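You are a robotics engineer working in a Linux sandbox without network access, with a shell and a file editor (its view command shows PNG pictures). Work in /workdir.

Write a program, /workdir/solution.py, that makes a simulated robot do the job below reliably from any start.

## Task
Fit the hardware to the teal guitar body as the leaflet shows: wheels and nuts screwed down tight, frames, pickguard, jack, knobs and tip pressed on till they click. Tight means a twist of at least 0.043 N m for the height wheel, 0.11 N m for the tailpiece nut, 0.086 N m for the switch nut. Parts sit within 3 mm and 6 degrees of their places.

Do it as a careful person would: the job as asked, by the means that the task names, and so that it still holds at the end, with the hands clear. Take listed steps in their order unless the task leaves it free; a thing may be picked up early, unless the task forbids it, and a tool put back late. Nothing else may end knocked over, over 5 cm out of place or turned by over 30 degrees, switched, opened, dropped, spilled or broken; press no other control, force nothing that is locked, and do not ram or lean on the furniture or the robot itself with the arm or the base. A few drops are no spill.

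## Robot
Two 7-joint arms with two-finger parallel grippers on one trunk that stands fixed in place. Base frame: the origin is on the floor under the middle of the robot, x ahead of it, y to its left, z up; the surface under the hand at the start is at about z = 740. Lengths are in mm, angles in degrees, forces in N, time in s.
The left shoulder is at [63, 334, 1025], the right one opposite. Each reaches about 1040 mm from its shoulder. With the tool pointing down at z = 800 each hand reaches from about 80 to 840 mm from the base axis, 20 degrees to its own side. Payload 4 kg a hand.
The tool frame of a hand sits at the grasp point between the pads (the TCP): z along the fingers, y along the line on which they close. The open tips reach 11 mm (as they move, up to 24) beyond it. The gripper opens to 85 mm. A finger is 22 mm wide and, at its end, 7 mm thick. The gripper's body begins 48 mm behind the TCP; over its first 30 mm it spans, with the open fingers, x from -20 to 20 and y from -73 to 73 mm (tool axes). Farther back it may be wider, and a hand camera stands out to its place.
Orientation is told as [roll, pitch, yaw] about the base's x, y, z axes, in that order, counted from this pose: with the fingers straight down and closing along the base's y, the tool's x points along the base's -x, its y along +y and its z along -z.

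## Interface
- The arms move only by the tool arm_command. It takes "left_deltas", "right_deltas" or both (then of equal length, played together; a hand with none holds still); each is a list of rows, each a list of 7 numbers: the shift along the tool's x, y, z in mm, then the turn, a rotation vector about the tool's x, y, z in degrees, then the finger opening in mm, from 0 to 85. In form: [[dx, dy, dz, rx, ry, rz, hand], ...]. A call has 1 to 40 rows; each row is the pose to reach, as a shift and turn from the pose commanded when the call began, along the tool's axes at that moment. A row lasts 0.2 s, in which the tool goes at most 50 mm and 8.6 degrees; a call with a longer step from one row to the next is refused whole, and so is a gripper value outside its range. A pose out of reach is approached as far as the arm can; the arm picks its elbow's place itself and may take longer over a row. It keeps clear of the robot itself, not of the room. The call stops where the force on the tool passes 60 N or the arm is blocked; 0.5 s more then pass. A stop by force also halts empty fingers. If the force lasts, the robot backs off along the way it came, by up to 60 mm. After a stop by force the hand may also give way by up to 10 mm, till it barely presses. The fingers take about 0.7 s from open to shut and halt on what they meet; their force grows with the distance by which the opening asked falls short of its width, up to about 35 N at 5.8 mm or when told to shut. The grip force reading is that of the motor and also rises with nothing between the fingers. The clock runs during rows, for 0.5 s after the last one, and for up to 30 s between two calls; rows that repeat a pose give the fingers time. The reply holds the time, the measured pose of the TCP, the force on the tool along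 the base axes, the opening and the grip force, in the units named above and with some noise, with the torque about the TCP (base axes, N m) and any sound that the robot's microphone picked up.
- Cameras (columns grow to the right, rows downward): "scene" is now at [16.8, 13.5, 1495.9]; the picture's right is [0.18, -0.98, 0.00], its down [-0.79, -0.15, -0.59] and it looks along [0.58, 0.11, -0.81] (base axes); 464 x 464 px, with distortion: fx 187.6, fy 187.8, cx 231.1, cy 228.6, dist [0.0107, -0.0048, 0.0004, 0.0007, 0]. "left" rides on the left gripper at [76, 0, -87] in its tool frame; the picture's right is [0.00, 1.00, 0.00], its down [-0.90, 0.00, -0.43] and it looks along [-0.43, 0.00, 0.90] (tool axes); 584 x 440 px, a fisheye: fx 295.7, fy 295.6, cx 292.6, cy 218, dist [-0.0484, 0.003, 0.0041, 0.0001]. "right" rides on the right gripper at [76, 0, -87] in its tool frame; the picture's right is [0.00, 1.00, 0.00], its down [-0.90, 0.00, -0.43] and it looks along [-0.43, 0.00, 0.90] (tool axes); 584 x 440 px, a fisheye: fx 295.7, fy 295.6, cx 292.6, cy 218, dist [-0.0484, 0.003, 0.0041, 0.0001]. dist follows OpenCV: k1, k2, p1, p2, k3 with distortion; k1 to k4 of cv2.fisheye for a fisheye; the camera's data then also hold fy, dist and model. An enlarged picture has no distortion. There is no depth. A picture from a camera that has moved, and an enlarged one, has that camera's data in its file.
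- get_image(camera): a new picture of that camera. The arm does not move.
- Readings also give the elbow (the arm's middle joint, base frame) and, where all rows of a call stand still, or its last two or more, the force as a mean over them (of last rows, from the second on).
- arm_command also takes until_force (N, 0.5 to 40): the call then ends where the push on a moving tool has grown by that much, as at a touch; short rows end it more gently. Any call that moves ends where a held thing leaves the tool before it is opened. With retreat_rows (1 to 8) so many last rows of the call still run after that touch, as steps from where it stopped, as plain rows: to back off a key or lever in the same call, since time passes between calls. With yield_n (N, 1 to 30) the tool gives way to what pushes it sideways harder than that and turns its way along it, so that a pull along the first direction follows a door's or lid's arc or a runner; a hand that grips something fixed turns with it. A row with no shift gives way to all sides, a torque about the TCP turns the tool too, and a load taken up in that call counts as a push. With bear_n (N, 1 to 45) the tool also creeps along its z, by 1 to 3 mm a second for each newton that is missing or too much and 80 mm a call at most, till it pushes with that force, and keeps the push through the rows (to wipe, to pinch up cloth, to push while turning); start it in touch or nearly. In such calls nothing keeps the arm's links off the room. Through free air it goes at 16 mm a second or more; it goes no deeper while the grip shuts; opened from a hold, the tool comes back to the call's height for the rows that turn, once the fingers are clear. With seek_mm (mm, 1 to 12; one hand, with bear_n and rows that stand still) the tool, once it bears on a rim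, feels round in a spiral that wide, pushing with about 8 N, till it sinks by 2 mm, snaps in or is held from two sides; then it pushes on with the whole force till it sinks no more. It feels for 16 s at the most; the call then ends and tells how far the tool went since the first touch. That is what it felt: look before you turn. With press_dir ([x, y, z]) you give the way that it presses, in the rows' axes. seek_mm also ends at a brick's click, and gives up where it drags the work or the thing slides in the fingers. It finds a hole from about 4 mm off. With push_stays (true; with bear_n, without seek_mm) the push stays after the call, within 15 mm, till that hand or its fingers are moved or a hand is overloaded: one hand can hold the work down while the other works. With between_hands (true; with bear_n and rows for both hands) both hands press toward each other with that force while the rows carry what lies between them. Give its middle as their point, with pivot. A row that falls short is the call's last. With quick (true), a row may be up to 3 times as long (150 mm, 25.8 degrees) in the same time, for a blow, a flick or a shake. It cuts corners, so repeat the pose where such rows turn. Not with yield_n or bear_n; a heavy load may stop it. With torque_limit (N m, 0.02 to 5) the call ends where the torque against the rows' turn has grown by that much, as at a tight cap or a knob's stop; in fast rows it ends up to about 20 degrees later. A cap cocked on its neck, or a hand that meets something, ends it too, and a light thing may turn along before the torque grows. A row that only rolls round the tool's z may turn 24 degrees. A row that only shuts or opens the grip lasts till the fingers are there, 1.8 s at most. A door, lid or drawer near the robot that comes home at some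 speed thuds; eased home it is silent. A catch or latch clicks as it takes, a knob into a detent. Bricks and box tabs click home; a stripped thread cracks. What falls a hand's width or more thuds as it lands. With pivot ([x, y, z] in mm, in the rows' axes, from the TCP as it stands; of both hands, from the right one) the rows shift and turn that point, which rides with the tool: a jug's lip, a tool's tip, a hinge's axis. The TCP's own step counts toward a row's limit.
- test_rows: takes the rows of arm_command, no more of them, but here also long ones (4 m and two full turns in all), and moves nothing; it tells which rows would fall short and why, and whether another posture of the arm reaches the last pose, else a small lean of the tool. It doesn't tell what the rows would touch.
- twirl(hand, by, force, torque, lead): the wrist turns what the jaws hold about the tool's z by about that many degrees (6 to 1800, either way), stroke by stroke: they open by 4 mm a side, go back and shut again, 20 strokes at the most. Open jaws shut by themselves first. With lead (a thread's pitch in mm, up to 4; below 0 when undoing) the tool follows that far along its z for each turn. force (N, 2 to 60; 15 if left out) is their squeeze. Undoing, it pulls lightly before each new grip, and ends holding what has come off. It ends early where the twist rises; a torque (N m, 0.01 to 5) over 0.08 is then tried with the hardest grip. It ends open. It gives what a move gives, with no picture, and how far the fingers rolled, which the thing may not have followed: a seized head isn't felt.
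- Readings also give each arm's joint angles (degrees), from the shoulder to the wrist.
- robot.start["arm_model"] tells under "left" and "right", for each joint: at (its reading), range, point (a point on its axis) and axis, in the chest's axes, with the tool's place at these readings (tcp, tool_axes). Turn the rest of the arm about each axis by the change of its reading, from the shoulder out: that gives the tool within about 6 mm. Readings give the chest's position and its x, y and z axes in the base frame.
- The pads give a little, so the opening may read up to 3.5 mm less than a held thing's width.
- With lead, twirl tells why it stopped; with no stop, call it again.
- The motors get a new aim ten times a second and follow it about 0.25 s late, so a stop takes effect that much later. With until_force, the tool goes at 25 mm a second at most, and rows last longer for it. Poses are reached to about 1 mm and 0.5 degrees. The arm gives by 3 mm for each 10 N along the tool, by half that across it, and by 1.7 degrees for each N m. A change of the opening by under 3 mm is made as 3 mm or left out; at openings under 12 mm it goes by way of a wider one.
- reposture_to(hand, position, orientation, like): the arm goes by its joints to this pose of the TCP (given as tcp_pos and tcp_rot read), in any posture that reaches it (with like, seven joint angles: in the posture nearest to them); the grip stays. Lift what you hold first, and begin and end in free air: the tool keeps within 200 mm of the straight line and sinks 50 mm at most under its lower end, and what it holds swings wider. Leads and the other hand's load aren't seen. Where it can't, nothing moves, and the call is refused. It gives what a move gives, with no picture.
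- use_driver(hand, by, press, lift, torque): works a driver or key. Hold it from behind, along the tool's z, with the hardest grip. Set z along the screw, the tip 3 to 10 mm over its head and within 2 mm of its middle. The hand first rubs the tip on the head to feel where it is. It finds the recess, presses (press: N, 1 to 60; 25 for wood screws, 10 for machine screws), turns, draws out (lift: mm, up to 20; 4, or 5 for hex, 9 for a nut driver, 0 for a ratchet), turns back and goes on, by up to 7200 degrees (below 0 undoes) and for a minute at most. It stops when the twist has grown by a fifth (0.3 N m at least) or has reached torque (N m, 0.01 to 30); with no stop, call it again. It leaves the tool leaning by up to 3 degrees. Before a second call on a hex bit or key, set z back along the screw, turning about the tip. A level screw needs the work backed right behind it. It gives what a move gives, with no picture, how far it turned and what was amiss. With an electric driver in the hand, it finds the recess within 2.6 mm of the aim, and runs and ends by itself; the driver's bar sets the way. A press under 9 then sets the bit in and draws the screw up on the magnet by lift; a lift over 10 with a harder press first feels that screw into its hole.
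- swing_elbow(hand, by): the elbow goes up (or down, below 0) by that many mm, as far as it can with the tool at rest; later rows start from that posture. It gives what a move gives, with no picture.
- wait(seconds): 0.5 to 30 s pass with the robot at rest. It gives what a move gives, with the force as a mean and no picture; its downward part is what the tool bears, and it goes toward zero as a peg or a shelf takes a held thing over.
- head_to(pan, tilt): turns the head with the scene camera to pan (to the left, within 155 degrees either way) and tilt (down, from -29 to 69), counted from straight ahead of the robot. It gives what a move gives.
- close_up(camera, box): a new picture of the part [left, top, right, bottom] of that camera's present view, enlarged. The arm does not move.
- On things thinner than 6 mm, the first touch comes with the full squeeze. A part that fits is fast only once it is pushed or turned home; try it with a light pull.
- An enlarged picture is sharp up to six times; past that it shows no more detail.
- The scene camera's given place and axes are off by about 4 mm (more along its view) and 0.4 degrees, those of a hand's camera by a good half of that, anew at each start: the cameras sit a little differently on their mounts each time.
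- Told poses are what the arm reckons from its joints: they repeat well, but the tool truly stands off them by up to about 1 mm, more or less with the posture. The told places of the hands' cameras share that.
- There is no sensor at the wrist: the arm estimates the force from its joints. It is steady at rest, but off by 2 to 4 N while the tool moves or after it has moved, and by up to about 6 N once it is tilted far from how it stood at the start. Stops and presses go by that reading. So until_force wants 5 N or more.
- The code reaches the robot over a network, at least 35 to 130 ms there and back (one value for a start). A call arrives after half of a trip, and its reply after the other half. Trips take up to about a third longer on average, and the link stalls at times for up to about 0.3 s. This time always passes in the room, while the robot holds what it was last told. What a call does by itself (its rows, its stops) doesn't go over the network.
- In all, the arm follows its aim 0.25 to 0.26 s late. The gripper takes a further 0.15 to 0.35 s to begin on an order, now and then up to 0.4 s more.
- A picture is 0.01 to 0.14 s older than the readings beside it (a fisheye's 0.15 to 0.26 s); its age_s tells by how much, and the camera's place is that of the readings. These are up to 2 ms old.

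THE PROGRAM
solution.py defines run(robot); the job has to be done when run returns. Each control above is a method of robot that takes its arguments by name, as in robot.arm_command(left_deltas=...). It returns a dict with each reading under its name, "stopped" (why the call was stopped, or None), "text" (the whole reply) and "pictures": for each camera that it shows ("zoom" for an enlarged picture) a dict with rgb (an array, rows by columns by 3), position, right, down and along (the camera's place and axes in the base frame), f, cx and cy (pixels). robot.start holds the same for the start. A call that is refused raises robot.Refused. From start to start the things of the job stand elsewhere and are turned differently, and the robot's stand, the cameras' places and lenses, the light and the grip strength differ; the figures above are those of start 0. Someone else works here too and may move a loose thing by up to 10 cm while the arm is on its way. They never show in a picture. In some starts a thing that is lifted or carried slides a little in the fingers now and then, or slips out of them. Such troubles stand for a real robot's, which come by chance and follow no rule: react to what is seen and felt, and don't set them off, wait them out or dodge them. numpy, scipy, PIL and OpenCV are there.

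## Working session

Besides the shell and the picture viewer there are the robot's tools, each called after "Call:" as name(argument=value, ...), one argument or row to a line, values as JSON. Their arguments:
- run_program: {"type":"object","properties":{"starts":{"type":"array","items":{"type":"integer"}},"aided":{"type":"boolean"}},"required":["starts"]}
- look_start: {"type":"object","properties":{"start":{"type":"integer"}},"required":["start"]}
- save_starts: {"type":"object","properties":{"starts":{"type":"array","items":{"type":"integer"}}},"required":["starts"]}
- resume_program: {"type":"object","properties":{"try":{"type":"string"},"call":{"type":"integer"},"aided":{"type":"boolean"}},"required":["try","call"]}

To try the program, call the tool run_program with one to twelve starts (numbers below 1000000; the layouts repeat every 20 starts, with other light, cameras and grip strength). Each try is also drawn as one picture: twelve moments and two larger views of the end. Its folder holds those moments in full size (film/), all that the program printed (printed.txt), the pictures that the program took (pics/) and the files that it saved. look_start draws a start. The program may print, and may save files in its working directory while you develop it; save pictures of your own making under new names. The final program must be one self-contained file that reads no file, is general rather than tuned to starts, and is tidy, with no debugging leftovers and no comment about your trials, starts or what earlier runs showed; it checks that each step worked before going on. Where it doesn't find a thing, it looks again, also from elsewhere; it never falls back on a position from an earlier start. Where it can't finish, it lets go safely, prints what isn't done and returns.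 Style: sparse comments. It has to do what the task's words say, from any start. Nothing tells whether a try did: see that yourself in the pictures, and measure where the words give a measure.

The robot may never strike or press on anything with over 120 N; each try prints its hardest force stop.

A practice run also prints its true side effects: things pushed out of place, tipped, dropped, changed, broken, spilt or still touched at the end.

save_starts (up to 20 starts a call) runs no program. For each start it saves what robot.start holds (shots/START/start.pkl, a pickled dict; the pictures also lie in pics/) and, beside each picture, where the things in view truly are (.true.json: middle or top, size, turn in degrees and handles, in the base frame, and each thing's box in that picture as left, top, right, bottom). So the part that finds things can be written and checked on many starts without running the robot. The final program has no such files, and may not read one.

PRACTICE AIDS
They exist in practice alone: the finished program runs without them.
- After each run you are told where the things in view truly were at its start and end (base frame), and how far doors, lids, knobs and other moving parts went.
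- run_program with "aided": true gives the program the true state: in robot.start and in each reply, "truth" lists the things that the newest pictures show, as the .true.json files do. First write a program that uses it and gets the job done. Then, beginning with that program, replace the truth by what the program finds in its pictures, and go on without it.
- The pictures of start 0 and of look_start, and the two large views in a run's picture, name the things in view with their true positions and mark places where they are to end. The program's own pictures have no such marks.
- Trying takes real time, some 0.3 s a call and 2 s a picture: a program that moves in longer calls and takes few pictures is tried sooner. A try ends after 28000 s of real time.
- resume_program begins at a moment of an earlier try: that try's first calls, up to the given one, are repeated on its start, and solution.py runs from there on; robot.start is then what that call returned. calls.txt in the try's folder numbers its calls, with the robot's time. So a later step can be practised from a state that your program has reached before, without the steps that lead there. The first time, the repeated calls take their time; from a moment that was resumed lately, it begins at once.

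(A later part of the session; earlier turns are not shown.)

```bash
cd /workdir/dev; cat p4_bench.py
```

```text
# ---------------------------------------------------------------- the bench

class Part:
    def __init__(self, kind, frame):
        self.kind, self.frame, self.paleness = kind, frame, 0.0

    def middle(self):
        return carry(self.frame, [0, 0, self.kind.height / 2])

    def skin(self):
        return carry(self.frame, self.kind.skin)

    def tone(self, plan):
        """Its lightness against the surroundings, its redness and its yellowness."""
        points = carry(self.frame, 0.8 * at_height(circle(self.kind.width / 2), self.kind.height))
        light, red, yellow = np.median(plan.sample(plan.tone, plan.cell(points)[None])[0], 0)
        return light - np.percentile(plan.tone[[0, -1], :, 0], 70), red, yellow

    def covers(self, point):
        return depth_in(self.kind.hull, carry(inverse(self.frame), point)) > -5


class Bench:
    """What has been seen so far, and the room that it leaves."""

    def __init__(self):
        self.table, self.body, self.leaflet = TABLE, None, None
        self.loose, self.stands, self.ground = [], [], []
        self.fitted = []  # placed in the body's frame

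    def shape(self):
        shape = body_shape()
        for part in self.fitted:
            shape.join(part.kind.shape, part.frame)
        return shape

    def depth(self, outline, place):
        return depth_in(outline, carry(inverse(self.body), [*place[:2], self.body[2, 3]]))

    def floor(self, place):
        return self.table + (BODY_HEIGHT if self.depth(OUTLINE, place) > 0 else 3 * (self.depth(MAT, place) > 0))

    def add(self, part):
        self.loose.append(part)
        self.ground.append(part.skin())
        if part.kind.stand and part.frame[2, 3] > self.floor(part.middle()) + 6:
            self.stands.append(part.skin() * [1, 1, 0] + [0, 0, part.frame[2, 3] + 4])

    def taken(self, point):
        parts = self.loose + [Part(part.kind, self.body @ part.frame) for part in self.fitted]
        return (any(part.covers(point) for part in parts)
                or depth_in(LEAFLET_BASE, carry(inverse(self.leaflet), point)) > -12)

    def obstacles(self, without=None):
        if self.body is None:
            return np.zeros((0, 3))
        on_body = np.vstack([BODY_SKIN, *(part.skin() for part in self.fitted)])
        stands = [stand for stand in self.stands if not (without and without.covers(stand.mean(0)))]
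        return np.vstack([carry(self.body, on_body), carry(self.leaflet, LEAFLET_SKIN), *stands,
                          *(part.skin() for part in self.loose if part is not without)])

    def free_spots(self, radius):
        """Level places with room for a part, within the stretch of table that is known to bear things."""
        known = np.vstack([carry(self.body, at_height(MAT, 0)), *self.ground])[:, :2]
        known = cv2.convexHull(np.float32(known))[:, 0]
        obstacles = self.obstacles()
        for place in grid(*map(np.arange, known.min(0), known.max(0), (12, 12))):
            floor = self.floor(place)
            steps = [OUTLINE, *HOLLOWS] if floor > self.table + 10 else [MAT]
            if (depth_in(known, place) > radius and min(abs(self.depth(step, place)) for step in steps) > radius + 8
                    and not any(self.depth(hollow, place) > 0 for hollow in HOLLOWS)
                    and not (around(obstacles, place, radius + 15)[:, 2] > floor + 1.5).any()):
                yield np.array([*place, floor])

    def way(self, arm, goal, opening):
        """Frames that lead a hand to the goal, clear of everything; a part is carried low."""
        boxes, obstacles = arm.boxes(opening), self.obstacles()
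        room, step = (14, 30) if arm.load else (25, 45)
        ends = (arm.aim, goal)
        options = []
        for margin, pull in itertools.product((room, 3), (None, 0, 70, 140)):
            if options and pull is None:
                break
            stops = list(ends)
            if pull is not None:
                distance = max(330, min(arm.polar(end)[1] for end in ends) - pull)
                stops[1:1] = [pose([*arm.outward(end[:3, 3]) * (distance - arm.polar(end)[1]), 0]) @ end for end in ends]
            level = [arm.aim] + [frame for a, b in zip(stops, stops[1:]) for frame in arm.route(a, b, step)]
            heights = []
            for frame in level:
                nearby = around(obstacles, frame[:3, 3], 260)
                lift = self.table + 30 - lowest(frame, boxes)
                frame = raised(frame, lift if arm.load else max(lift, 0))
                gap = min(margin, *(norm(frame[:2, 3] - end[:2, 3]) / 6 for end in ends))
                while clearance(raised(frame, gap - margin), boxes, nearby) < gap:
                    frame = raised(frame, 6)
                heights.append(frame[2, 3])
            heights = np.array([max(heights[max(0, n - 1):n + 2]) for n in range(len(level))])
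            heights = np.minimum(np.maximum.accumulate(heights), np.maximum.accumulate(heights[::-1])[::-1])
            frames = [arm.aim]
            for frame in [raised(frame, z - frame[2, 3]) for frame, z in zip(level, heights)] + [goal]:
                frames += between(frames[-1], frame, step + 3, 8.2)
            if all(arm.stretch(frame) < max(728, arm.stretch(arm.aim) + 1) for frame in frames):
                options.append((len(frames) + heights.max() / 10, frames[1:]))
                if heights.max() < max(self.table + 150, arm.aim[2, 3] + 1, goal[2, 3] + 1):
                    break
        if not options:
            raise Setback(f"the {arm.side} arm has no free way")
        return min(options, key=lambda option: option[0])[1]

    def vantage(self, arm, middle, height):
        """The (cost, hand frame) from which the arm's camera looks down on a place best."""
        options, obstacles = [(np.inf, None)], around(self.obstacles(), middle, 500)
        for lean in (0, 8, 16, 24, 32, -8, -16):
            for yaw in range(0, 360, 15):
                axes = attitude(yaw_of(self.body) + yaw, arm.outward(middle) * lean)
                sight = axes @ unit(np.array([0.2, 0, -1]))
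                hand = pose(middle + sight * height / sight[2] - axes @ arm.mount[:3, 3], axes=axes)
                if arm.reaches(hand) and clearance(hand, arm.boxes(85), obstacles) > 35:
                    turning = abs(arm.polar(hand)[3] - arm.polar(arm.frame)[3])
                    slant = np.degrees(np.arccos(-sight[2]))
                    options.append((slant + 0.3 * abs(wrap(yaw, 180)) + 0.3 * abs(lean) + 0.03 * turning, hand))
        return min(options, key=lambda option: option[0])

    def settings(self, arm, load, width, spot, step):
        """The turns of a spot at which the arm can set its load down there, the easiest first."""
        obstacles = around(self.obstacles(), spot[:3, 3], 200)
        obstacles = obstacles[obstacles[:, 2] > self.floor(spot[:3, 3]) + 1.5]
        boxes, options = hand_boxes(width, width + 7), []
        for yaw in range(0, 360, step):
            turned = spot @ pose(yaw=yaw + (0 if load.kind.period else yaw_of(load.frame)))
            hand = turned @ inverse(load.frame)
            if arm.reaches(hand) and arm.reaches(raised(hand, 65)):
                room = clearance(hand, boxes, obstacles)
                if room > 0.5:
                    options.append((arm.effort(hand) + max(0, 5 - room), turned))
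        return [turned for _, turned in sorted(options, key=lambda option: option[0])]

    def seatings(self, arm, load, width, site):
        return self.settings(arm, load, width, self.body @ site.frame(site.caught), site.kind.period or 15)

    def marks(self, site):
        """The edges on the body that a site's part has to meet."""
        hull = carry(site.frame(0), at_height(site.kind.hull, 0))[:, :2]
        return self.shape().only(lambda point: depth_in(hull, point) > -3)

    def peek(self, arm, hand, site):
        """A frame near the given one, from which neither the load nor the fingers hide the site."""
        marks = carry(self.body, self.marks(site).points)
        screen = gripper_shape(arm.width).join(arm.load.kind.shape, arm.load.frame)
        options, obstacles = [], around(self.obstacles(), hand[:3, 3], 260)
        for shift in grid((0, 15, 30, 50), (0, -25, 25, -50, 50)):
            frame = pose(turn([0, 0, yaw_of(hand)]) @ [*shift, 0]) @ hand
            if not shift.any() or arm.reaches(frame) and clearance(frame, arm.boxes(0), obstacles) > 6:
                points = carry(inverse(frame), marks)
                seen = ~screen.hides(points, arm.mount[:3, 3]) & (project(arm.lens, arm.mount, points)[:, 1] > 5)
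                options.append((seen.mean() - norm(shift) / 200, frame))
        return max(options, key=lambda option: option[0])[1]

    def grasp(self, arm, part, site):
        """The (cost, hand frame in the part's frame, width) by which the arm best takes a part for a site."""
        floor = self.floor(part.middle())
        obstacles = around(self.obstacles(part), part.middle(), 260)
        obstacles = obstacles[obstacles[:, 2] > floor + 1.5]
        best = (np.inf, None, 0)
        for cost, hold, width in part.kind.grasps():
            hand = part.frame @ hold
            if cost >= best[0]:
                break
            if not (arm.reaches(hand) and arm.reaches(raised(hand, 80))):
                continue
            boxes = hand_boxes(width, width + GAPE)
            room = min(clearance(hand, boxes, obstacles), lowest(hand, boxes[2:]) - floor)
            cost += arm.effort(hand) + 3 * max(0, 5 - room)
            if room > 1 and cost < best[0]:
                cost += 0 if self.seatings(arm, Part(part.kind, inverse(hold)), width, site) else DETOUR
                best = min(best, (cost, hold, width), key=lambda option: option[0])
        return best
```

```bash
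cd /workdir/dev; head -c 28000 p5_job.py
```

```text
# ---------------------------------------------------------------- looking

def best_of(results):
    return max(results, key=lambda result: result[0])


def swung(frame, angles):
    return [frame @ pose(yaw=angle) for angle in angles]


class Looker:
    """Moves the hands about the bench and finds out what is where."""

    def __init__(self, robot):
        self.robot, self.bench, self.heard = robot, Bench(), []
        self.arms = [Arm(robot, side, self.heard) for side in ("right", "left")]

    def travel(self, arm, goal, opening=None):
        for other in self.arms:
            if other is not arm and goal is not arm.home:
                self.park(other)
        frames = self.bench.way(arm, goal, opening or 0)
        arm.follow(frames + [goal], opening)

    def park(self, arm):
        if norm(arm.frame[:3, 3] - arm.home[:3, 3]) > 30:
            self.travel(arm, arm.home)

    def overlook(self, middle, height, arms=None):
        options = [(*self.bench.vantage(arm, middle, height), arm) for arm in arms or self.arms]
        _, hand, arm = min(options, key=lambda option: option[0] + norm(option[2].frame[:3, 3] - middle) / 30)
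        if hand is not None:
            self.travel(arm, hand, None if arm.load else 85)
            return arm

    def head_plan(self, middle, half, grain):
        lens = self.robot.get_image(camera="scene")["pictures"]["scene"]
        picture = enlarge(self.robot, "scene", lens, told_camera(lens), patch(middle, half))
        return Plan(picture, told_camera(picture), middle, half, grain)

    def find_body(self):
        for pan, tilt in ((0, 54), (25, 50), (-25, 50)):
            self.robot.head_to(pan=pan, tilt=tilt)
            plan = self.head_plan(np.array([*540 * heading(pan + 6), self.bench.table + BODY_HEIGHT]), (330, 430), 1.25)
            teal = np.float32((plan.tone[..., 1] < -0.25) & plan.valid)[::4, ::4] - 0.25
            guesses = []
            for yaw in range(0, 360, 5):
                stamp = np.zeros((105, 105), np.float32)
                cv2.fillPoly(stamp, [np.int32(carry(pose(yaw=yaw), at_height(OUTLINE, 0))[:, 1::-1] / 5 + 52.5)], 1)
                cover = cv2.filter2D(teal, -1, stamp, borderType=cv2.BORDER_CONSTANT) / stamp.sum()
                guesses.append((cover.max(), pose(plan.spot(4 * np.argwhere(cover == cover.max())[0]), yaw)))
            cover, guess = best_of(guesses)
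            shape = self.bench.shape().rim(OUTLINE, -1.5)
            score, guess = plan.scan(shape, swung(guess, range(-10, 11)), 30, 2.5)[0]
            if cover > 0.35 and score > 0.3:
                self.bench.body = fit([(plan, shape)], guess, [5, 5, 0, 0, 0, 3], (4, 2, 2))[0]
                return
        raise Setback("the guitar body was not found")

    def find_leaflet(self):
        behind = raised(self.bench.body, -BODY_HEIGHT) @ pose([250, 0, 0])
        plan = self.head_plan(carry(behind, [50, 0, 130]), (330, 400), 1.5)
        shape = leaflet_shape()
        frames = [behind @ pose([*shift, 0], yaw) for shift in grid((-60, -20, 20, 60), range(-120, 121, 40))
                  for yaw in range(-21, 22, 2)]
        guess = plan.scan(shape, frames, 24, 4.5)[0][1]
        self.bench.leaflet = fit([(plan, shape)], guess, [9, 9, 0, 0, 0, 3], (6, 4, 3, 2))[0]

    def overlook_body(self, arm):
        bench, shape = self.bench, self.bench.shape().rim(OUTLINE, -1.5)
        if self.overlook(bench.body[:3, 3], 270, [arm]):
            plan = arm.look(bench.body[:3, 3], 330, 0.9, zoom=False)
            score, guess = plan.scan(shape, swung(bench.body, range(-30, 31)), 105, 2.7)[0]
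            if score > 0.35:
                bench.body = fit([(plan, shape)], guess, [5, 5, 0, 0, 0, 3], (3, 2, 1.5, 1.5))[0]
                return
        raise Setback("the guitar body was lost from sight")

    def sight_site(self, arm, site):
        """Measures the body afresh; gives its frame as told by the site's own edges, or None if it has moved."""
        bench, shape, at = self.bench, self.bench.shape(), np.array([*site.at, 0])
        level = pose([*carry(bench.body, at)[:2], bench.table + BODY_HEIGHT], yaw_of(bench.body))
        blockers = [(arm.load.kind.shape, arm.frame @ arm.load.frame)] if arm.load else []
        plan = arm.look(level[:3, 3] + 5 * UP, 90, 0.2, blockers=blockers)
        score, guess = plan.scan(shape, [frame @ pose(-at) for frame in swung(level, (0, -1, 1))], 6, 0.6)[0]
        if score > 0.45:
            bench.body = fit([(plan, shape)], guess, [3, 3, 0.3, 0.05, 0.05, 0.5], about=at)[0]
            slack = [1, 1, 0, 0, 0, 0.5 * bool(site.kind.period)]
            return fit([(plan, bench.marks(site))], bench.body, slack, (1, 0.6, 0.4, 0.3), about=at)[0]

    def examine(self, arm, guess, reach=8):
        """Takes a close look at a supposed part; gives the part that lies there, or None."""
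        kind, middle = guess.kind, guess.middle()
        rivals = [other for other in KINDS if other is kind or not (other.period or kind.period)]
        radius = max(other.radius for other in rivals)
        distance = norm(carry(arm.frame, arm.mount[:3, 3]) - middle)
        plan = arm.look(middle, radius + reach + 6, max(kind.grain, distance / 1800))
        found = [(0, None)]
        for rival in rivals:
            frames = swung(guess.frame, np.arange(-3, 3.1) * 60 / radius) if kind.period else [guess.frame]
            if rival is not kind:
                spot = plan.spot(plan.cell(middle), self.bench.floor(middle) + rival.stand + rival.height / 2)
                frames = [pose(spot - UP * rival.height / 2)]
            score, frame = plan.scan(rival.shape, frames, reach, 0.5 + radius / 150)[0]
            if score > rival.match and rival.tint(*Part(rival, frame).tone(plan)):
                found.append((score, Part(rival, frame)))
        part = best_of(found)[1]
        if part:
            part.frame = fit([(plan, part.kind.shape)], part.frame, [3, 3, 0.1, 0, 0, 3 * bool(kind.period)])[0]
            part.paleness = np.dot(part.tone(plan), [1, 0, 3])
        return part

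    def missing(self):
        seen = [part.kind for part in self.bench.loose + self.bench.fitted + [arm.load for arm in self.arms] if part]
        return [kind for kind in KINDS if seen.count(kind) < sum(site.kind is kind for site in STEPS)]

    def scout(self, arm, middle, half, least):
        """Looks a stretch of the bench over for the parts that are still missing."""
        bench = self.bench
        plan = arm.look(middle, np.add(half, 90), 0.8, zoom=False)
        plan.blockers = []
        tiles = middle[:2] + grid(*(np.arange(50 - size, size, 100) for size in half))
        tiles = [tile for tile in tiles if bench.depth(OUTLINE, tile) < 40]
        for kind in sorted(self.missing(), key=lambda kind: -kind.radius):
            yaws = np.arange(0, kind.period or 1, 220 / kind.radius)
            hints = [hint for tile in tiles
                     for hint in plan.scan(kind.outline, swung(pose([*tile, bench.table + kind.stand]), yaws), 50, 1.6)]
            hints = [(score, Part(kind, frame)) for score, frame in hints
                     if score > least and bench.depth(OUTLINE, frame[:3, 3]) < 0]
            refuted = []
            for _, hint in sorted(hints, key=lambda hint: -hint[0]):
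                if kind not in self.missing() or len(refuted) > 1:
                    break
                if not bench.taken(hint.middle()) and not any(other.covers(hint.middle()) for other in refuted):
                    part = self.examine(arm, hint)
                    if part and not bench.taken(part.middle()):
                        bench.add(part)
                    else:
                        refuted.append(hint)

    def sweep(self, shift, least):
        for x, y in ((-85, -400), (215, -400), (215, 0), (-85, 0), (-85, 400), (215, 400)):
            middle = carry(self.bench.body, [x + shift[0], y + shift[1], -BODY_HEIGHT])
            arm = self.missing() and self.overlook(middle, 380)
            if arm:
                self.scout(arm, middle, (150, 200), least)

    def survey(self):
        bench = self.bench
        for arm in self.arms[::-1]:
            self.park(arm)
        self.find_body()
        self.find_leaflet()
        for arm in self.arms[::-1]:
            for x, y in ((0, 330), (-60, 260), (0, 100), (80, 380)):
                if self.overlook(carry(bench.body, [x, y * arm.sign, 0]), 280, [arm]) and arm.calibrate():
                    break
        self.overlook_body(self.arms[0])
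        self.sweep((0, 0), 0.5)
        self.sweep((40, 30), 0.33)


# ---------------------------------------------------------------- the job

ATTEMPTS = 6
NUDGES = [(0, 0), (-0.5, 0), (0.5, 0), (-0.2, 0.5), (-0.2, -0.5), (-1, 0), (1, 0), (0.4, 0.6), (0.4, -0.6),
          (-0.8, 0.6), (-0.8, -0.6), (-1.6, 0), (1.6, 0), (0, 1.2), (0, -1.2)]


class Fitter(Looker):
    def choose(self, site):
        """The arm and the loose part that suit a site best."""
        for shift in (None, (0, 0), (-40, -50), (50, 60)):
            if shift:
                self.sweep(shift, 0.33)
            parts = [part for part in self.bench.loose if part.kind is site.kind]
            if site.kind is PICKUP:  # the cream one comes first
                parts = [] if PICKUP in self.missing() else [max(parts, key=lambda part: part.paleness)]
            options = [(self.bench.grasp(arm, part, site)[0] + norm(arm.frame[:3, 3] - part.middle()) / 150, arm, part)
                       for part in parts for arm in self.arms]
            if options:
                cost, arm, part = min(options, key=lambda option: option[0])
                if cost == np.inf:
                    raise Setback(f"no hand can get at the {site.kind.name}")
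                return arm, part
        raise Setback(f"the {site.kind.name} was not found")

    def seek(self, place):
        middle = np.array([*place[:2], self.bench.table])
        arm = self.overlook(middle, 330)
        if arm:
            self.scout(arm, middle, (150, 150), 0.33)

    def pick(self, arm, part, site):
        bench, kind = self.bench, part.kind
        _, hold, width = bench.grasp(arm, part, site)
        self.travel(arm, part.frame @ hold @ pose([0, 0, 75]), width + GAPE)
        found = self.examine(arm, part)
        if not found or found.kind is not kind or norm(found.middle() - part.middle()) > 6:
            bench.loose.remove(part)
            if found and not bench.taken(found.middle()):
                bench.add(found)
            if kind in self.missing():
                self.seek(part.middle())
            raise Setback(f"the {kind.name} was not where it had been seen")
        part.frame = found.frame
        hand = part.frame @ hold
        arm.move(hand @ pose([0, 0, max(kind.height - kind.grip, 12) + 12]), step=25)
        if arm.feel(hand, 9, 4) and arm.frame[2, 3] > hand[2, 3] + 2:
            raise Setback(f"the fingers met something beside the {kind.name}")
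        arm.fingers(0)
        if abs(arm.width - width) > 4:
            arm.fingers(width + GAPE)
            raise Setback(f"the fingers did not close on the {kind.name}")
        bench.loose.remove(part)
        held = inverse(arm.frame) @ part.frame
        held[1, 3] = inverse(hold)[1, 3]
        arm.load, arm.span = Part(kind, held), width
        arm.move(raised(arm.aim, 12), step=12)

    def sight_load(self, arm):
        """Measures how the part sits in the fingers, where it may have slid or swung."""
        kind, hand = arm.load.kind, arm.frame
        shape, middle = Shape().join(kind.shape, arm.load.frame), arm.load.middle()
        plan = arm.look(carry(hand, middle), kind.radius + 14, kind.grain)
        pads, hand = np.array([0, 0, 3 - tip_depth(arm.span)]), arm.frame
        pitches = np.arange(-8, 9) * (3 if kind.period else 5)
        slides = [hand @ pose(pads + z * UP, axes=turn([0, pitch, 0])) @ pose(-pads)
                  for z in np.arange(-9, 5, 1.5) for pitch in pitches]
        steady, slid = (plan.scan(shape, frames, reach, 0.5)[0] for frames, reach in (([hand], 1.5), (slides, 6)))
        if slid[0] > steady[0] + 0.05:
            frame = fit([(plan, shape)], slid[1], [3, 1, 3, 0.3, 5, 1], about=middle)[0]
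        else:
            frame = fit([(plan, shape)], steady[1], [2, 1, 0.2, 0.3, 0.5, 1], about=middle)[0]
        arm.load.frame = inverse(hand) @ frame @ arm.load.frame

    def release(self, arm):
        arm.fingers(arm.span + 7)
        part, arm.load = Part(arm.load.kind, arm.frame @ arm.load.frame), None
        return part

    def upright_arm(self, site, preferred):
        """An arm that reaches a site with its fingers straight down."""
        place = carry(self.bench.body, [*site.at, 0])[:2]
        return min(self.arms, key=lambda arm: max(norm(place - arm.shoulder[:2]), 695) - (arm is preferred))

    def lay(self, arm, frame):
        self.travel(arm, raised(frame, 30) @ inverse(arm.load.frame))
        self.sight_load(arm)
        arm.move(raised(frame, 8) @ inverse(arm.load.frame), step=15)
        arm.feel(raised(frame, -4) @ inverse(arm.load.frame), 6, 1.2)
        self.bench.add(Part(self.release(arm).kind, frame))
        arm.move(arm.aim @ pose([0, 0, 40]), step=20)

    def set_down(self, arm, site):
        """Leaves the load where a hand can take it the way that its site needs."""
        bench, kind = self.bench, arm.load.kind
        goal = carry(bench.body, [*site.at, 0])
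        taker = self.upright_arm(site, arm)
        spots = sorted(bench.free_spots(kind.radius), key=lambda spot: norm(spot - goal) / 4 + sum(
            max(0, abs(norm(spot[:2] - other.shoulder[:2]) - 500) - 150) for other in (arm, taker)))
        for spot in spots[:40]:
            for frame in bench.settings(arm, arm.load, arm.span, pose(spot), 15)[:4]:
                if bench.grasp(taker, Part(kind, frame), site)[0] < 10:
                    return self.lay(arm, frame)
        raise Setback(f"there is no room to set the {kind.name} down")

    def insert(self, arm, site):
        """Slides the load into its place and lets go; gives its frame on the body."""
        bench, hover = self.bench, max(site.entry + 20, 38)
        spot = inverse(bench.body) @ bench.seatings(arm, arm.load, arm.span, site)[0]

        def hand(body, height, nudge=(0, 0)):
            frame = body @ raised(spot, height - site.caught) @ inverse(arm.load.frame)
            return pose(turn([0, 0, yaw_of(frame)]) @ [*nudge, 0]) @ frame

        self.travel(arm, bench.peek(arm, hand(bench.body, hover), site))
        body = self.sight_site(arm, site)
        if body is None:
            self.overlook_body(arm)
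            raise Setback("the body was not where it had been seen")
        arm.move(hand(body, hover), step=25)
        self.sight_load(arm)
        self.heard.clear()
        for nudge in NUDGES:
            arm.move(hand(body, site.entry + 4, nudge), step=15)
            arm.feel(hand(body, site.caught - 5, nudge), 7, 1.4)
            height = (inverse(body) @ arm.frame @ arm.load.frame)[2, 3]
            if height < site.caught + min(2.5, (site.entry - site.caught) / 2):
                self.release(arm)
                return raised(spot, site.seat - site.caught)
            arm.move(raised(arm.aim, site.entry + 5 - height), step=10)
        raise Setback(f"the {site.kind.name} did not slide into its place")

    def press(self, arm, site):
        """Presses a part home from above with the fingertips."""
        kind = site.kind
        opening = kind.thumbs
        yaw = yaw_of(inverse(self.bench.body) @ arm.aim)
        yaw = site.yaw + 180 * round((yaw - site.yaw) / 180) if kind.period else yaw
        over = self.bench.body @ pose([*site.at, site.caught + kind.height + 5 + tip_depth(opening)], yaw)
        arm.move(raised(arm.aim, over[2, 3] + 3 - arm.aim[2, 3]), step=12)
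        arm.move(over, opening)
        for force in (30, 40):
            arm.feel(raised(over, -38), force, 1.5)
            arm.move(over, step=10)
            if self.heard[-1:] in (["snap"], ["click"]):
                return
        raise Setback(f"the {kind.name} did not click")

    def screw(self, arm, site):
        """Turns a wheel or nut down stroke by stroke, till it resists with more than the twist asked."""
        kind = site.kind
        axis = self.bench.body @ pose([*site.at, site.seat + kind.grip + 0.3 + tip_depth(kind.width)])
        if kind is NUT:  # the tailpiece's bar leaves room only for short strokes with the fingers' edges
            holds, angles = swung(pose([6.5 * np.sign(site.at[0]), 0, 0]), (0, 180)), np.linspace(25, -25, 3)
        else:
            holds, angles = swung(pose(), range(0, 360, 15)), np.linspace(105, -105, 10)
        hold = min(holds, key=lambda hold: arm.strain(axis @ hold))
        wide, shut = kind.width + 7, kind.width - site.squeeze

        def hand(angle):
            return axis @ pose(yaw=angle) @ hold

        def wind(path, openings, **options):
            if arm.send([hand(angle) for angle in path], openings, touching=True, **options):
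                arm.fingers(wide)
                raise Setback(f"the hand met something while turning the {kind.name}")

        def resistance(angle):
            wind(angle - np.array([0, 4, 7, 10]), 0)
            gripped = arm.twist(axis[:3, 3])
            arm.fingers(wide)
            return gripped - arm.twist(axis[:3, 3])

        above = raised(hand(angles[1]), 24)
        clear = raised(arm.aim, above[2, 3] - arm.aim[2, 3])
        arm.follow(between(arm.aim, clear, 12) + arm.route(clear, above, 12) + [above], wide)
        if arm.feel(hand(angles[1]), 9, 4):
            raise Setback(f"the fingers met something beside the {kind.name}")
        wind(angles[[0, 0]], wide, quick=True)
        cycle, grips = [*angles, *angles[::-1]], [shut] * len(angles) + [wide] * len(angles)
        strokes = round((site.caught - site.seat) / site.pitch * 360 / np.ptp(angles))
        for _ in range(8):
            while strokes > 0:
                count = min(strokes, 40 // len(cycle))
                wind(cycle * count, grips * count, quick=True)
                strokes -= count
            # The twist that the fingers keep up depends on how they lie on the facets.
            twists = sorted(resistance(angles[0] - 10 * k) for k in range(4))
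            if twists[-1] > site.twist + 0.03 and twists[-2] > 0.06:
                return
            wind(angles[0] - np.array([20, 0]), wide, quick=True)
            strokes = 0 if twists[-1] > 0.07 else int(220 / np.ptp(angles))
        raise Setback(f"the {kind.name} did not get tight")

    def inspect(self, arm, site, spot):
        """Checks that a part sits in its place, and notes it as fitted."""
        bench, kind = self.bench, site.kind
        arm.move(raised(arm.aim, bench.body[2, 3] + 85 - arm.aim[2, 3]), max(arm.opening, kind.width + 7), step=20)
        for _ in range(2):
            part = Part(kind, bench.body @ spot)
            plan = arm.look(part.middle(), kind.radius + 14, kind.grain,
                            blockers=[(bench.shape().block(MAT, -40, 0), bench.body)])
            if plan.scan(kind.shape, [part.frame], 1.5, 0.5 + kind.radius / 150)[0][0] > 0.5:
                return bench.fitted.append(Part(kind, spot))
            self.sight_site(arm, site)
        raise Setback(f"the {kind.name} is not seen in its place")

    def deliver(self, site):
        for _ in range(3):
            arm = next((arm for arm in self.arms if arm.load), None)
            if not arm:
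                arm, part = self.choose(site)
                self.pick(arm, part, site)
            if self.bench.seatings(arm, arm.load, arm.span, site):
                return arm, self.insert(arm, site)
            self.set_down(arm, site)
        raise Setback(f"the {site.kind.name} cannot be held the way that its place needs")

    def fasten(self, arm, site, spot):
        if (site.clicks or site.pitch) and self.upright_arm(site, arm) is not arm:
            arm = self.upright_arm(site, arm)
            self.travel(arm, min(swung(self.bench.body @ site.frame(85), (0, 180)), key=arm.effort), 40)
            self.sight_site(arm, site)
        if site.clicks:
            self.press(arm, site)
        if site.pitch:
            self.screw(arm, site)
        self.inspect(arm, site, spot)

    def recover(self):
        for arm in self.arms:
            if arm.frame[2, 3] < self.bench.floor(arm.frame[:3, 3]) + 70:
                arm.move(raised(arm.aim, 40), step=15)
            if arm.lost:
                place, arm.lost = arm.lost.middle(), None
                self.seek(place)

    def complete(self, site):
        spot = None
        for _ in range(ATTEMPTS):
            try:
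                self.recover()
                if spot is None:
                    arm, spot = self.deliver(site)
                return self.fasten(arm, site, spot)
            except (Setback, self.robot.Refused) as setback:
                trouble = setback
        raise trouble

    def put_away(self):
        """Frees the hands and takes them out of the way."""
        for arm in self.arms:
            if arm.load:
                spots = [spot for spot in self.bench.free_spots(arm.load.kind.radius) if spot[2] < self.bench.table + 9]
                frames = (frame for spot in sorted(spots, key=lambda spot: norm(spot - arm.frame[:3, 3]))
                          for frame in self.bench.settings(arm, arm.load, arm.span, pose(spot), 15))
                for frame in itertools.islice(frames, 1):
                    self.lay(arm, frame)
        for arm in self.arms:
            self.park(arm)

    def work(self):
        self.survey()
        for site in STEPS:
            self.complete(site)


def run(robot):
    fitter = Fitter(robot)
    for stage in (fitter.work, fitter.put_away):
        try:
            stage()
        except (Setback, robot.Refused) as setback:
            print(f"Stopped: {setback}.")
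    left = [site.kind.name for site in STEPS[len(fitter.bench.fitted):]]
    print(f"Not fitted: {', '.join(left)}." if left else "All the hardware is fitted.")
```

```bash
cd /workdir/dev; cat rec.py hook.py fake.py; cat sm.py; cat ed.py; cat x4.py
```

```text
import pickle, time, os
np.set_printoptions(suppress=True,linewidth=200,precision=2)
LOG=open('log.txt','w',buffering=1)
def log(*a): print(*a,file=LOG)
TRUTH={}; NEW=[]
class Spy:
    def __init__(s,robot): s._r=robot; s.start=robot.start; s.Refused=robot.Refused; s.n=0; s._see(robot.start)
    def _see(s,r):
        if r.get('truth'):
            NEW[:]=r['truth']
            for t in r['truth']:
                if 'centre' in t: TRUTH[t['name'],tuple(t['centre'])]=(s.n,t)
    def __getattr__(s,name):
        def call(**kw):
            s.n+=1
            r=getattr(s._r,name)(**kw); s._see(r)
            k=kw.get('hand') or ('left' if 'left_deltas' in kw else 'right' if 'right_deltas' in kw else getattr(s,'__dict__').get('k','left')); s.k=k
            if k+'_tcp_pos' in r:
                extra=[l.split('; the commanded')[0].replace('the force on the tool changed by as much as was asked','TOUCH') for l in r['text'].split('\n') if not l.startswith(('t:','left_','right_','chest','head')) and 'joints allow' not in l]
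                opts={a:(f'{len(b)}r w{b[-1][6]:.0f}' if a.endswith('deltas') else b) for a,b in kw.items() if a!='hand'}
                log(f"  #{s.n} {r['t']} {k[0]}",name if name!='arm_command' else '',*[f'{b}' if a.endswith('deltas') else f'{a}={b}' for a,b in opts.items()],'>',*r[k+'_tcp_pos'],'|',*r[k+'_tcp_rot'],'F',*r[k+'_wrist_force'],'Mz',r[k+'_moment'][2],'w',r[k+'_gripper_width'],r[k+'_grip_force'],'q7',r[k+'_joint angles'][6],'ez',round(r[k+'_elbow'][2]),*extra)
            return r
        return call
def pack(p):
    return {**p,'rgb':cv2.imencode('.png',p['rgb'])[1]}
exec(open('/workdir/dev/dbg.py').read())
import traceback, copyreg
IMS=[]; LOOKS=[]; CUR={}; DEPTH=[0]
SH={id(k.shape):k.name for k in KINDS[::-1]}
def rel(f): return f'{f[:3,3]} {turn_of(f)}'
def flush_look():
    if CUR.get('plan') is not None:
        txt=f"{CUR['n']} {CUR['tag']} "+' '.join(f'{n[:3]}{n[-2:]}:{s:.2f}' for n,s in sorted(CUR['scores'],key=lambda x:-x[1])[:2])
        IMS.append(draw(CUR['plan'],CUR['items'][-1:] if CUR['tag']!='scout' else [(p.kind.shape,p.frame) for p in JOB.bench.loose],300,txt)); k=(len(IMS)-1)//24
        sheet(IMS[k*24:],6,f'sheet{k}.jpg')
        if CUR['tag']!='scout': log('  LOOK',txt,*CUR['notes'])
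        LOOKS.append({a:b for a,b in CUR.items() if a not in('plan','items')}); pickle.dump(LOOKS,open('looks.pkl','wb'))
    CUR.clear()
_init=Plan.__init__
def init(self,picture,camera,middle,half,grain,blockers=()):
    flush_look(); _init(self,picture,camera,middle,half,grain,blockers)
    tag=[f.name for f in traceback.extract_stack() if f.name not in('look','init','head_plan','w')][-1]
    arm=min(JOB.arms,key=lambda a:norm(a.frame[:3,3]-camera[:3,3]))
    CUR.update(plan=self,n=JOB.robot.n,tag=tag,scores=[],items=[],notes=[],pic={**picture,'rgb':cv2.imencode('.jpg',picture['rgb'],[1,97])[1]},args=(camera,middle,half,grain),hand=arm.frame,width=arm.width,body=JOB.bench.body,fits=[],load=arm.load and (arm.load.kind.name,arm.load.frame),fitted=[(p.kind.name,p.frame) for p in JOB.bench.fitted])
Plan.__init__=init
_scan=Plan.scan
def scan(self,shape,frames,*a,**k):
    r=_scan(self,shape,frames,*a,**k)
    if CUR.get('plan') is self and CUR['tag']!='scout':
        if r[0][0]>=max([s for _,s in CUR['scores']],default=0): CUR['items'].append((shape,r[0][1]))
        CUR['scores'].append((SH.get(id(shape),'other'),r[0][0]))
    return r
Plan.scan=scan
_fit=fit
def fit(sights,frame,*a,**k):
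    r=_fit(sights,frame,*a,**k)
    if CUR.get('plan') is sights[-1][0]:
        CUR['items'].append((sights[-1][1],r[0])); CUR['fits'].append((SH.get(id(sights[-1][1]),'other'),r[0])); CUR['notes']=[f'fit {r[1]:.2f}',rel(r[0])]
        pl=sights[-1][0]; kk=[k for k in KINDS if k.shape is sights[-1][1]]
        if kk and CUR['tag']=='examine':
            t=np.array(Part(kk[0],r[0]).tone(pl)); CUR['notes'].append(f'tone {t}')
    return r
fit.__name__='fit'
def show(x):
    if isinstance(x,Arm): return x.side
    if isinstance(x,Site): return f'{x.kind.name}@{tuple(map(float,x.at))}'
    if isinstance(x,Part): return f'{x.kind.name}{x.frame[:3,3].round(1)}'
    if isinstance(x,np.ndarray) and x.shape==(4,4): return rel(x)
    if isinstance(x,tuple): return ' '.join(map(show,x))
    return str(x)
def trace(cls,name):
    if not hasattr(cls,name): return
    f=getattr(cls,name)
    def w(self,*a,**k):
        if name=='complete': save(self)
        if name not in QUIET: flush_look(); log('>',name,*map(show,a),f'[{time.time()-T0:.0f}s]')
        try: r=f(self,*a,**k)
        except Exception as e:
            flush_look()
            if not getattr(e,'told',0): log('!!',name,repr(e)); e.told=1
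            raise
        flush_look()
        if name=='sight_load' and a[0].load: log('  HELD',rel(a[0].load.frame))
        if name=='examine': log('  EXAM',show(a[1]),'->',show(r))
        if name=='sight_site' and r is not None: log('  LOCAL',rel(inverse(self.bench.body@a[1].frame(0))@r@a[1].frame(0)))
        if name=='sight_site' and r is not None: SITE[:]=r,a[1]
        if name=='release': SITE.clear()
        if name=='release': log('  FOOT',rel(inverse(self.bench.body)@r.frame))
        if name=='inspect':
            B=self.bench.body; log('  TRUTH',[(t['name'],carry(inverse(B),t['centre']).round(1).tolist(),[round(z-787,1) for z in t['foot_top_z']],t['tilt'],t['yaw']) for t in NEW if t['name'] in NAMES and norm(carry(inverse(B),t['centre'])[:2]-a[1].at)<12])
        return r
    setattr(cls,name,w)
_tw=Arm.twist
def twist(self,p):
    r=_tw(self,p)
    if self.opening>20: log('  TWIST',round(getattr(self,'last',0)-r,3))
    self.last=r; return r
Arm.twist=twist
_feel=Arm.feel
def foot(a): return (inverse(JOB.bench.body)@a.frame@a.load.frame)[:3,3]
def feel(self,*a):
    r=_feel(self,*a)
    if self.load and SITE:
        f=(inverse(SITE[0])@self.frame@self.load.frame)[:3,3]-[*SITE[1].at,0]; log('  FELT',SITE[1].kind.name.replace(' ','_'),self.side,*(turn([0,0,-yaw_of(inverse(SITE[0])@self.frame)])@f).round(2),round(f[2]-SITE[1].caught,1))
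    return r
Arm.feel=feel
SITE=[]
QUIET=('examine','sight_load','sight_site','release','inspect')
for n in 'complete survey sweep scout seek pick set_down insert lay press screw rescue turn_over refind'.split()+list(QUIET): trace(Fitter,n)
class Pk(pickle.Pickler):
    def persistent_id(s,o):
        if isinstance(o,Kind): return ('kind',o.name)
        if isinstance(o,Part): return ('part',o.kind.name,o.frame.tolist())
class Upk(pickle.Unpickler):
    def persistent_load(s,p):
        k=[k for k in KINDS if k.name==p[1]][0]
        return k if p[0]=='kind' else Part(k,np.array(p[2]))
def save(job):
    Pk(open(f'state{job.robot.n}.pkl','wb')).dump((job.bench.__dict__,[{k:v for k,v in a.__dict__.items() if k!='robot'} for a in job.arms]))
def restore(job,fn):
    b,arms=Upk(open(fn,'rb')).load(); job.bench=Bench(); job.bench.__dict__.update(b); job.arms=[]
    for d in arms: a=Arm.__new__(Arm); a.__dict__.update(d); a.robot=job.robot; job.arms.append(a)
def run(robot):
    global JOB,T0
    T0=time.time(); robot=Spy(robot)
    try:
        if robot.start['t']>0:
            JOB=Fitter.__new__(Fitter); JOB.robot=robot; restore(JOB,STATE); robot.n=int(STATE.split('state')[-1][:-4])
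        else: JOB=Fitter(robot)
        MAIN(JOB); log('END OK')
    except Exception: log(traceback.format_exc()); print('FAILED')
    flush_look(); save(JOB); log('real',time.time()-T0,'fitted',len(JOB.bench.fitted),'missing',[k.name for k in JOB.missing()])
ATTEMPTS=4; ONLY=range(99)
def MAIN(job):
    job.survey()
    for i,site in enumerate(STEPS):
        if i not in ONLY: continue
        try: job.complete(site)
        except Exception as e:
            log('SKIPPED',show(site),traceback.format_exc(limit=-2)); print('SKIPPED',show(site),e); job.put_away()
    job.put_away()
# kinematic stand-in for planner tests: python3 fake.py layouts...
for f in ('p1_vision','p2_models','p3_arm','p4_bench','p5_job','dbg'): exec(compile(open(f+'.py').read(),f+'.py','exec'))
import traceback,time
T=pickle.load(open('truth0.pkl','rb')); Bs=pickle.load(open('bodies.pkl','rb'))
class Fake:
    Refused=KeyError
    def __init__(s,n):
        s.start=pickle.load(open(f'../shots/{n%20}/start.pkl','rb')); s.r=dict(s.start); s.t=0
    def arm_command(s,until_force=None,quick=False,**k):
        (key,rows),=k.items(); h=key.split('_')[0]; arm=[a for a in J.arms if a.side==h][0]
        f0=pose(s.r[h+'_tcp_pos'],axes=Rotation.from_euler('xyz',s.r[h+'_tcp_rot'],degrees=True).as_matrix()); last=f0
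        assert len(rows)<=40
        for r in rows:
            f=f0@pose(FLIP@r[:3],axes=turn(FLIP@r[3:6])); d=inverse(last)@f; last=f
            assert norm(d[:3,3])<=50*(1+2*quick) and norm(turn_of(d))<=8.6*(1+2*quick),(d[:3,3],turn_of(d))
            assert arm.stretch(f)<732,arm.stretch(f)
            if arm.strain(f)>172 and s.t>10: print('   strain',arm.strain(f),s.t)
        s.t+=len(rows)*.2+.6
        s.r.update({h+'_tcp_pos':f[:3,3],h+'_tcp_rot':Rotation.from_matrix(f[:3,:3]).as_euler('xyz',degrees=True),h+'_gripper_width':max(r[6],s.__dict__.get('w',0)),h+'_moment':[0,0,.3*(r[6]<16)],h+'_joint angles':[0]*6+[arm.sign*(180-arm.polar(f)[3])],'text':'heard: snap' if until_force else ''})
        return s.r
Fitter.examine=lambda s,arm,part,*a,**k: part
Fitter.sight_site=lambda s,*a,**k: s.bench.body
Arm.settle=lambda s:0
Fitter.sight_load=lambda s,*a,**k: True
def inspect(s,arm,site,spot):
    arm.move(raised(arm.aim,40)); s.bench.fitted.append(Part(site.kind,spot))
Fitter.inspect=inspect
_pick=Fitter.pick
def pick(s,arm,part,site):
    c,hold,w=s.bench.grasp(arm,part,site)[:3]; s.robot.w=w
    if c>6: print(f'   {part.kind.name} {arm.side} dist {norm(part.frame[:2,3]-arm.shoulder[:2]):.0f} cost {c:.0f} tilt {tilt_of(hold):.0f} w {w}')
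    _pick(s,arm,part,site)
Fitter.pick=pick
Fitter.survey=lambda s:0
ATTEMPTS=1
def lay(n):
    rng=np.random.default_rng(n); b=J.bench; b.body=Bs[n%20]; base=raised(b.body,-47)
    ps=[Part(NAMES[t['name']],from_truth(t)) for t in T[n%20]]
    for x in range(225,400,10):
        b.leaflet=base@pose([x,20,0],rng.uniform(-10,10))
        if all(max(depth_in(LEAFLET_BASE,q) for q in carry(inverse(b.leaflet),p.skin()[::5]))<-12 for p in ps): break
    for p in ps: b.add(p)
    while J.missing():
        k=J.missing()[0]; p=Part(k,base@pose([rng.uniform(-190,250),rng.uniform(-480,-260-k.radius),k.stand],rng.uniform(0,360)))
        if len(around(b.obstacles(),p.middle(),k.radius+16))==0 and norm(p.frame[:2,3]-J.arms[0].shoulder[:2])<800: b.add(p)
for n in map(int,sys.argv[1:]):
    t=time.time(); R=Fake(n); J=Fitter(R)
    for a in J.arms: J.park(a)
    lay(n)
    try: J.work()
    except Exception: traceback.print_exc(limit=-3)
    print(n,len(J.bench.fitted),f'sim {R.t:.0f} cpu {time.time()-t:.0f}')
# sm.py run.. : one line per step
import sys,re,glob
for r in sys.argv[1:]:
  for d in sorted(glob.glob(f'/workdir/runs/{r}*' if '_' not in r else f'/workdir/runs/{r}')):
    print('==',d.split('/')[-1]); out=[]; n=0
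    for l in open(d+'/log.txt'):
        w=l.split()
        if l.startswith('  #'): n=w[0][1:]
        if l.startswith('> complete'): out.append([f"{n}:"+l[11:].split('@')[0].split()[-1]])
        elif not out: continue
        elif l.startswith('  TWIST'): out[-1].append(f'{float(w[1])*100:.0f}')
        elif l.startswith('  FELT'): out[-1].append('.')
        elif l.startswith('  FOOT'): out[-1].append('z%.1f'%float(re.findall(r'-?\d+\.\d*',l)[2]))
        elif l.startswith('!!'): out[-1].append('!'+w[1]+'#'+n)
        elif l.startswith('> ') and w[1] in('set_down','seek','sweep','rescue'): out[-1].append(w[1].upper())
        elif ' inspect ' in l and 'LOOK' in l: out[-1].append('i'+l.split(':')[1][2:4])
        for h in re.findall('snap|pop|crack|thud',l if l.startswith('  #') else ''): out and out[-1].append(h)
    print(' | '.join(' '.join(o).replace('. ','.') for o in out))
def sub(fn,*pairs):
    s=open('/workdir/dev/'+fn).read()
    for a,b in zip(pairs[::2],pairs[1::2]):
        assert s.count(a)==1,(s.count(a),a)
        s=s.replace(a,b)
    open('/workdir/dev/'+fn,'w').write(s)
def cut(fn,a,b,new):
    s=open('/workdir/dev/'+fn).read(); i=s.index(a); j=s.index(b,i+1) if b else len(s)
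    open('/workdir/dev/'+fn,'w').write(s[:i]+new+s[j:])
def MAIN(job):
    job.survey(); b=job.bench; out=[]
    for kind in (KNOB,NUT,WHEEL,TIP,JACK,SWITCH_NUT):
      try:
        site=[s for s in STEPS if s.kind is kind][0]
        arm,part=job.choose(site); job.pick(arm,part,site)
        obs=b.obstacles(); best=None
        for spot in sorted((s for s in b.free_spots(35) if s[2]<741),key=lambda s:abs(norm(s[:2]-arm.shoulder[:2])-470))[:150:3]:
            be=arm.polar(pose(spot))[0]
            for roll in (70,290,90,270):
                h=pose(spot,be+roll)@pose(axes=turn([0,59,0])); h=raised(h,spot[2]+3-min(lowest(h,arm.boxes(30)[:-1]),carry(h,arm.load.skin())[:,2].min()))
                if clearance(h,arm.boxes(30),obs)>10 and arm.stretch(h)<700: best=h; break
            if best is not None: break
        log('TOPPLE',kind.name,rel(best),arm.polar(best))
        job.travel(arm,raised(best,30)); arm.feel(best,8,3); p=job.release(arm); arm.fingers(45); arm.move(raised(arm.aim@pose([0,0,30]),40))
        mid=np.array([*p.middle()[:2],748.]); be=arm.polar(pose(mid))[0]
        for yaw,pitch,dist,sx in ((180,0,165,0.1),(120,0,200,0.4),(100,-36,175,0.45),(260,-36,175,0.45)):
            ax=turn([0,0,be+yaw])@turn([0,pitch,0]); s=ax@unit(np.array([sx,0,-1.]))
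            h=pose(mid-s*dist-ax@arm.mount[:3,3],axes=ax)
            if clearance(h,arm.boxes(60),obs)<5 or lowest(h,arm.boxes(60))<765: log('skip view',yaw); continue
            job.travel(arm,h,60); pic=arm.picture(patch(mid,34))
            out.append(dict(kind=kind.name,pic=pack(pic),cam=arm.frame@arm.mount,mid=mid,truth=[t for t in NEW if NAMES.get(t['name']) is kind]))
        arm.move(raised(arm.aim,40))
        b.stands.append(at_height(spread(circle(30,mid[:2]),5),765)); pickle.dump(out,open('out.pkl','wb'))
      except Exception: log(traceback.format_exc()); job.put_away()
```

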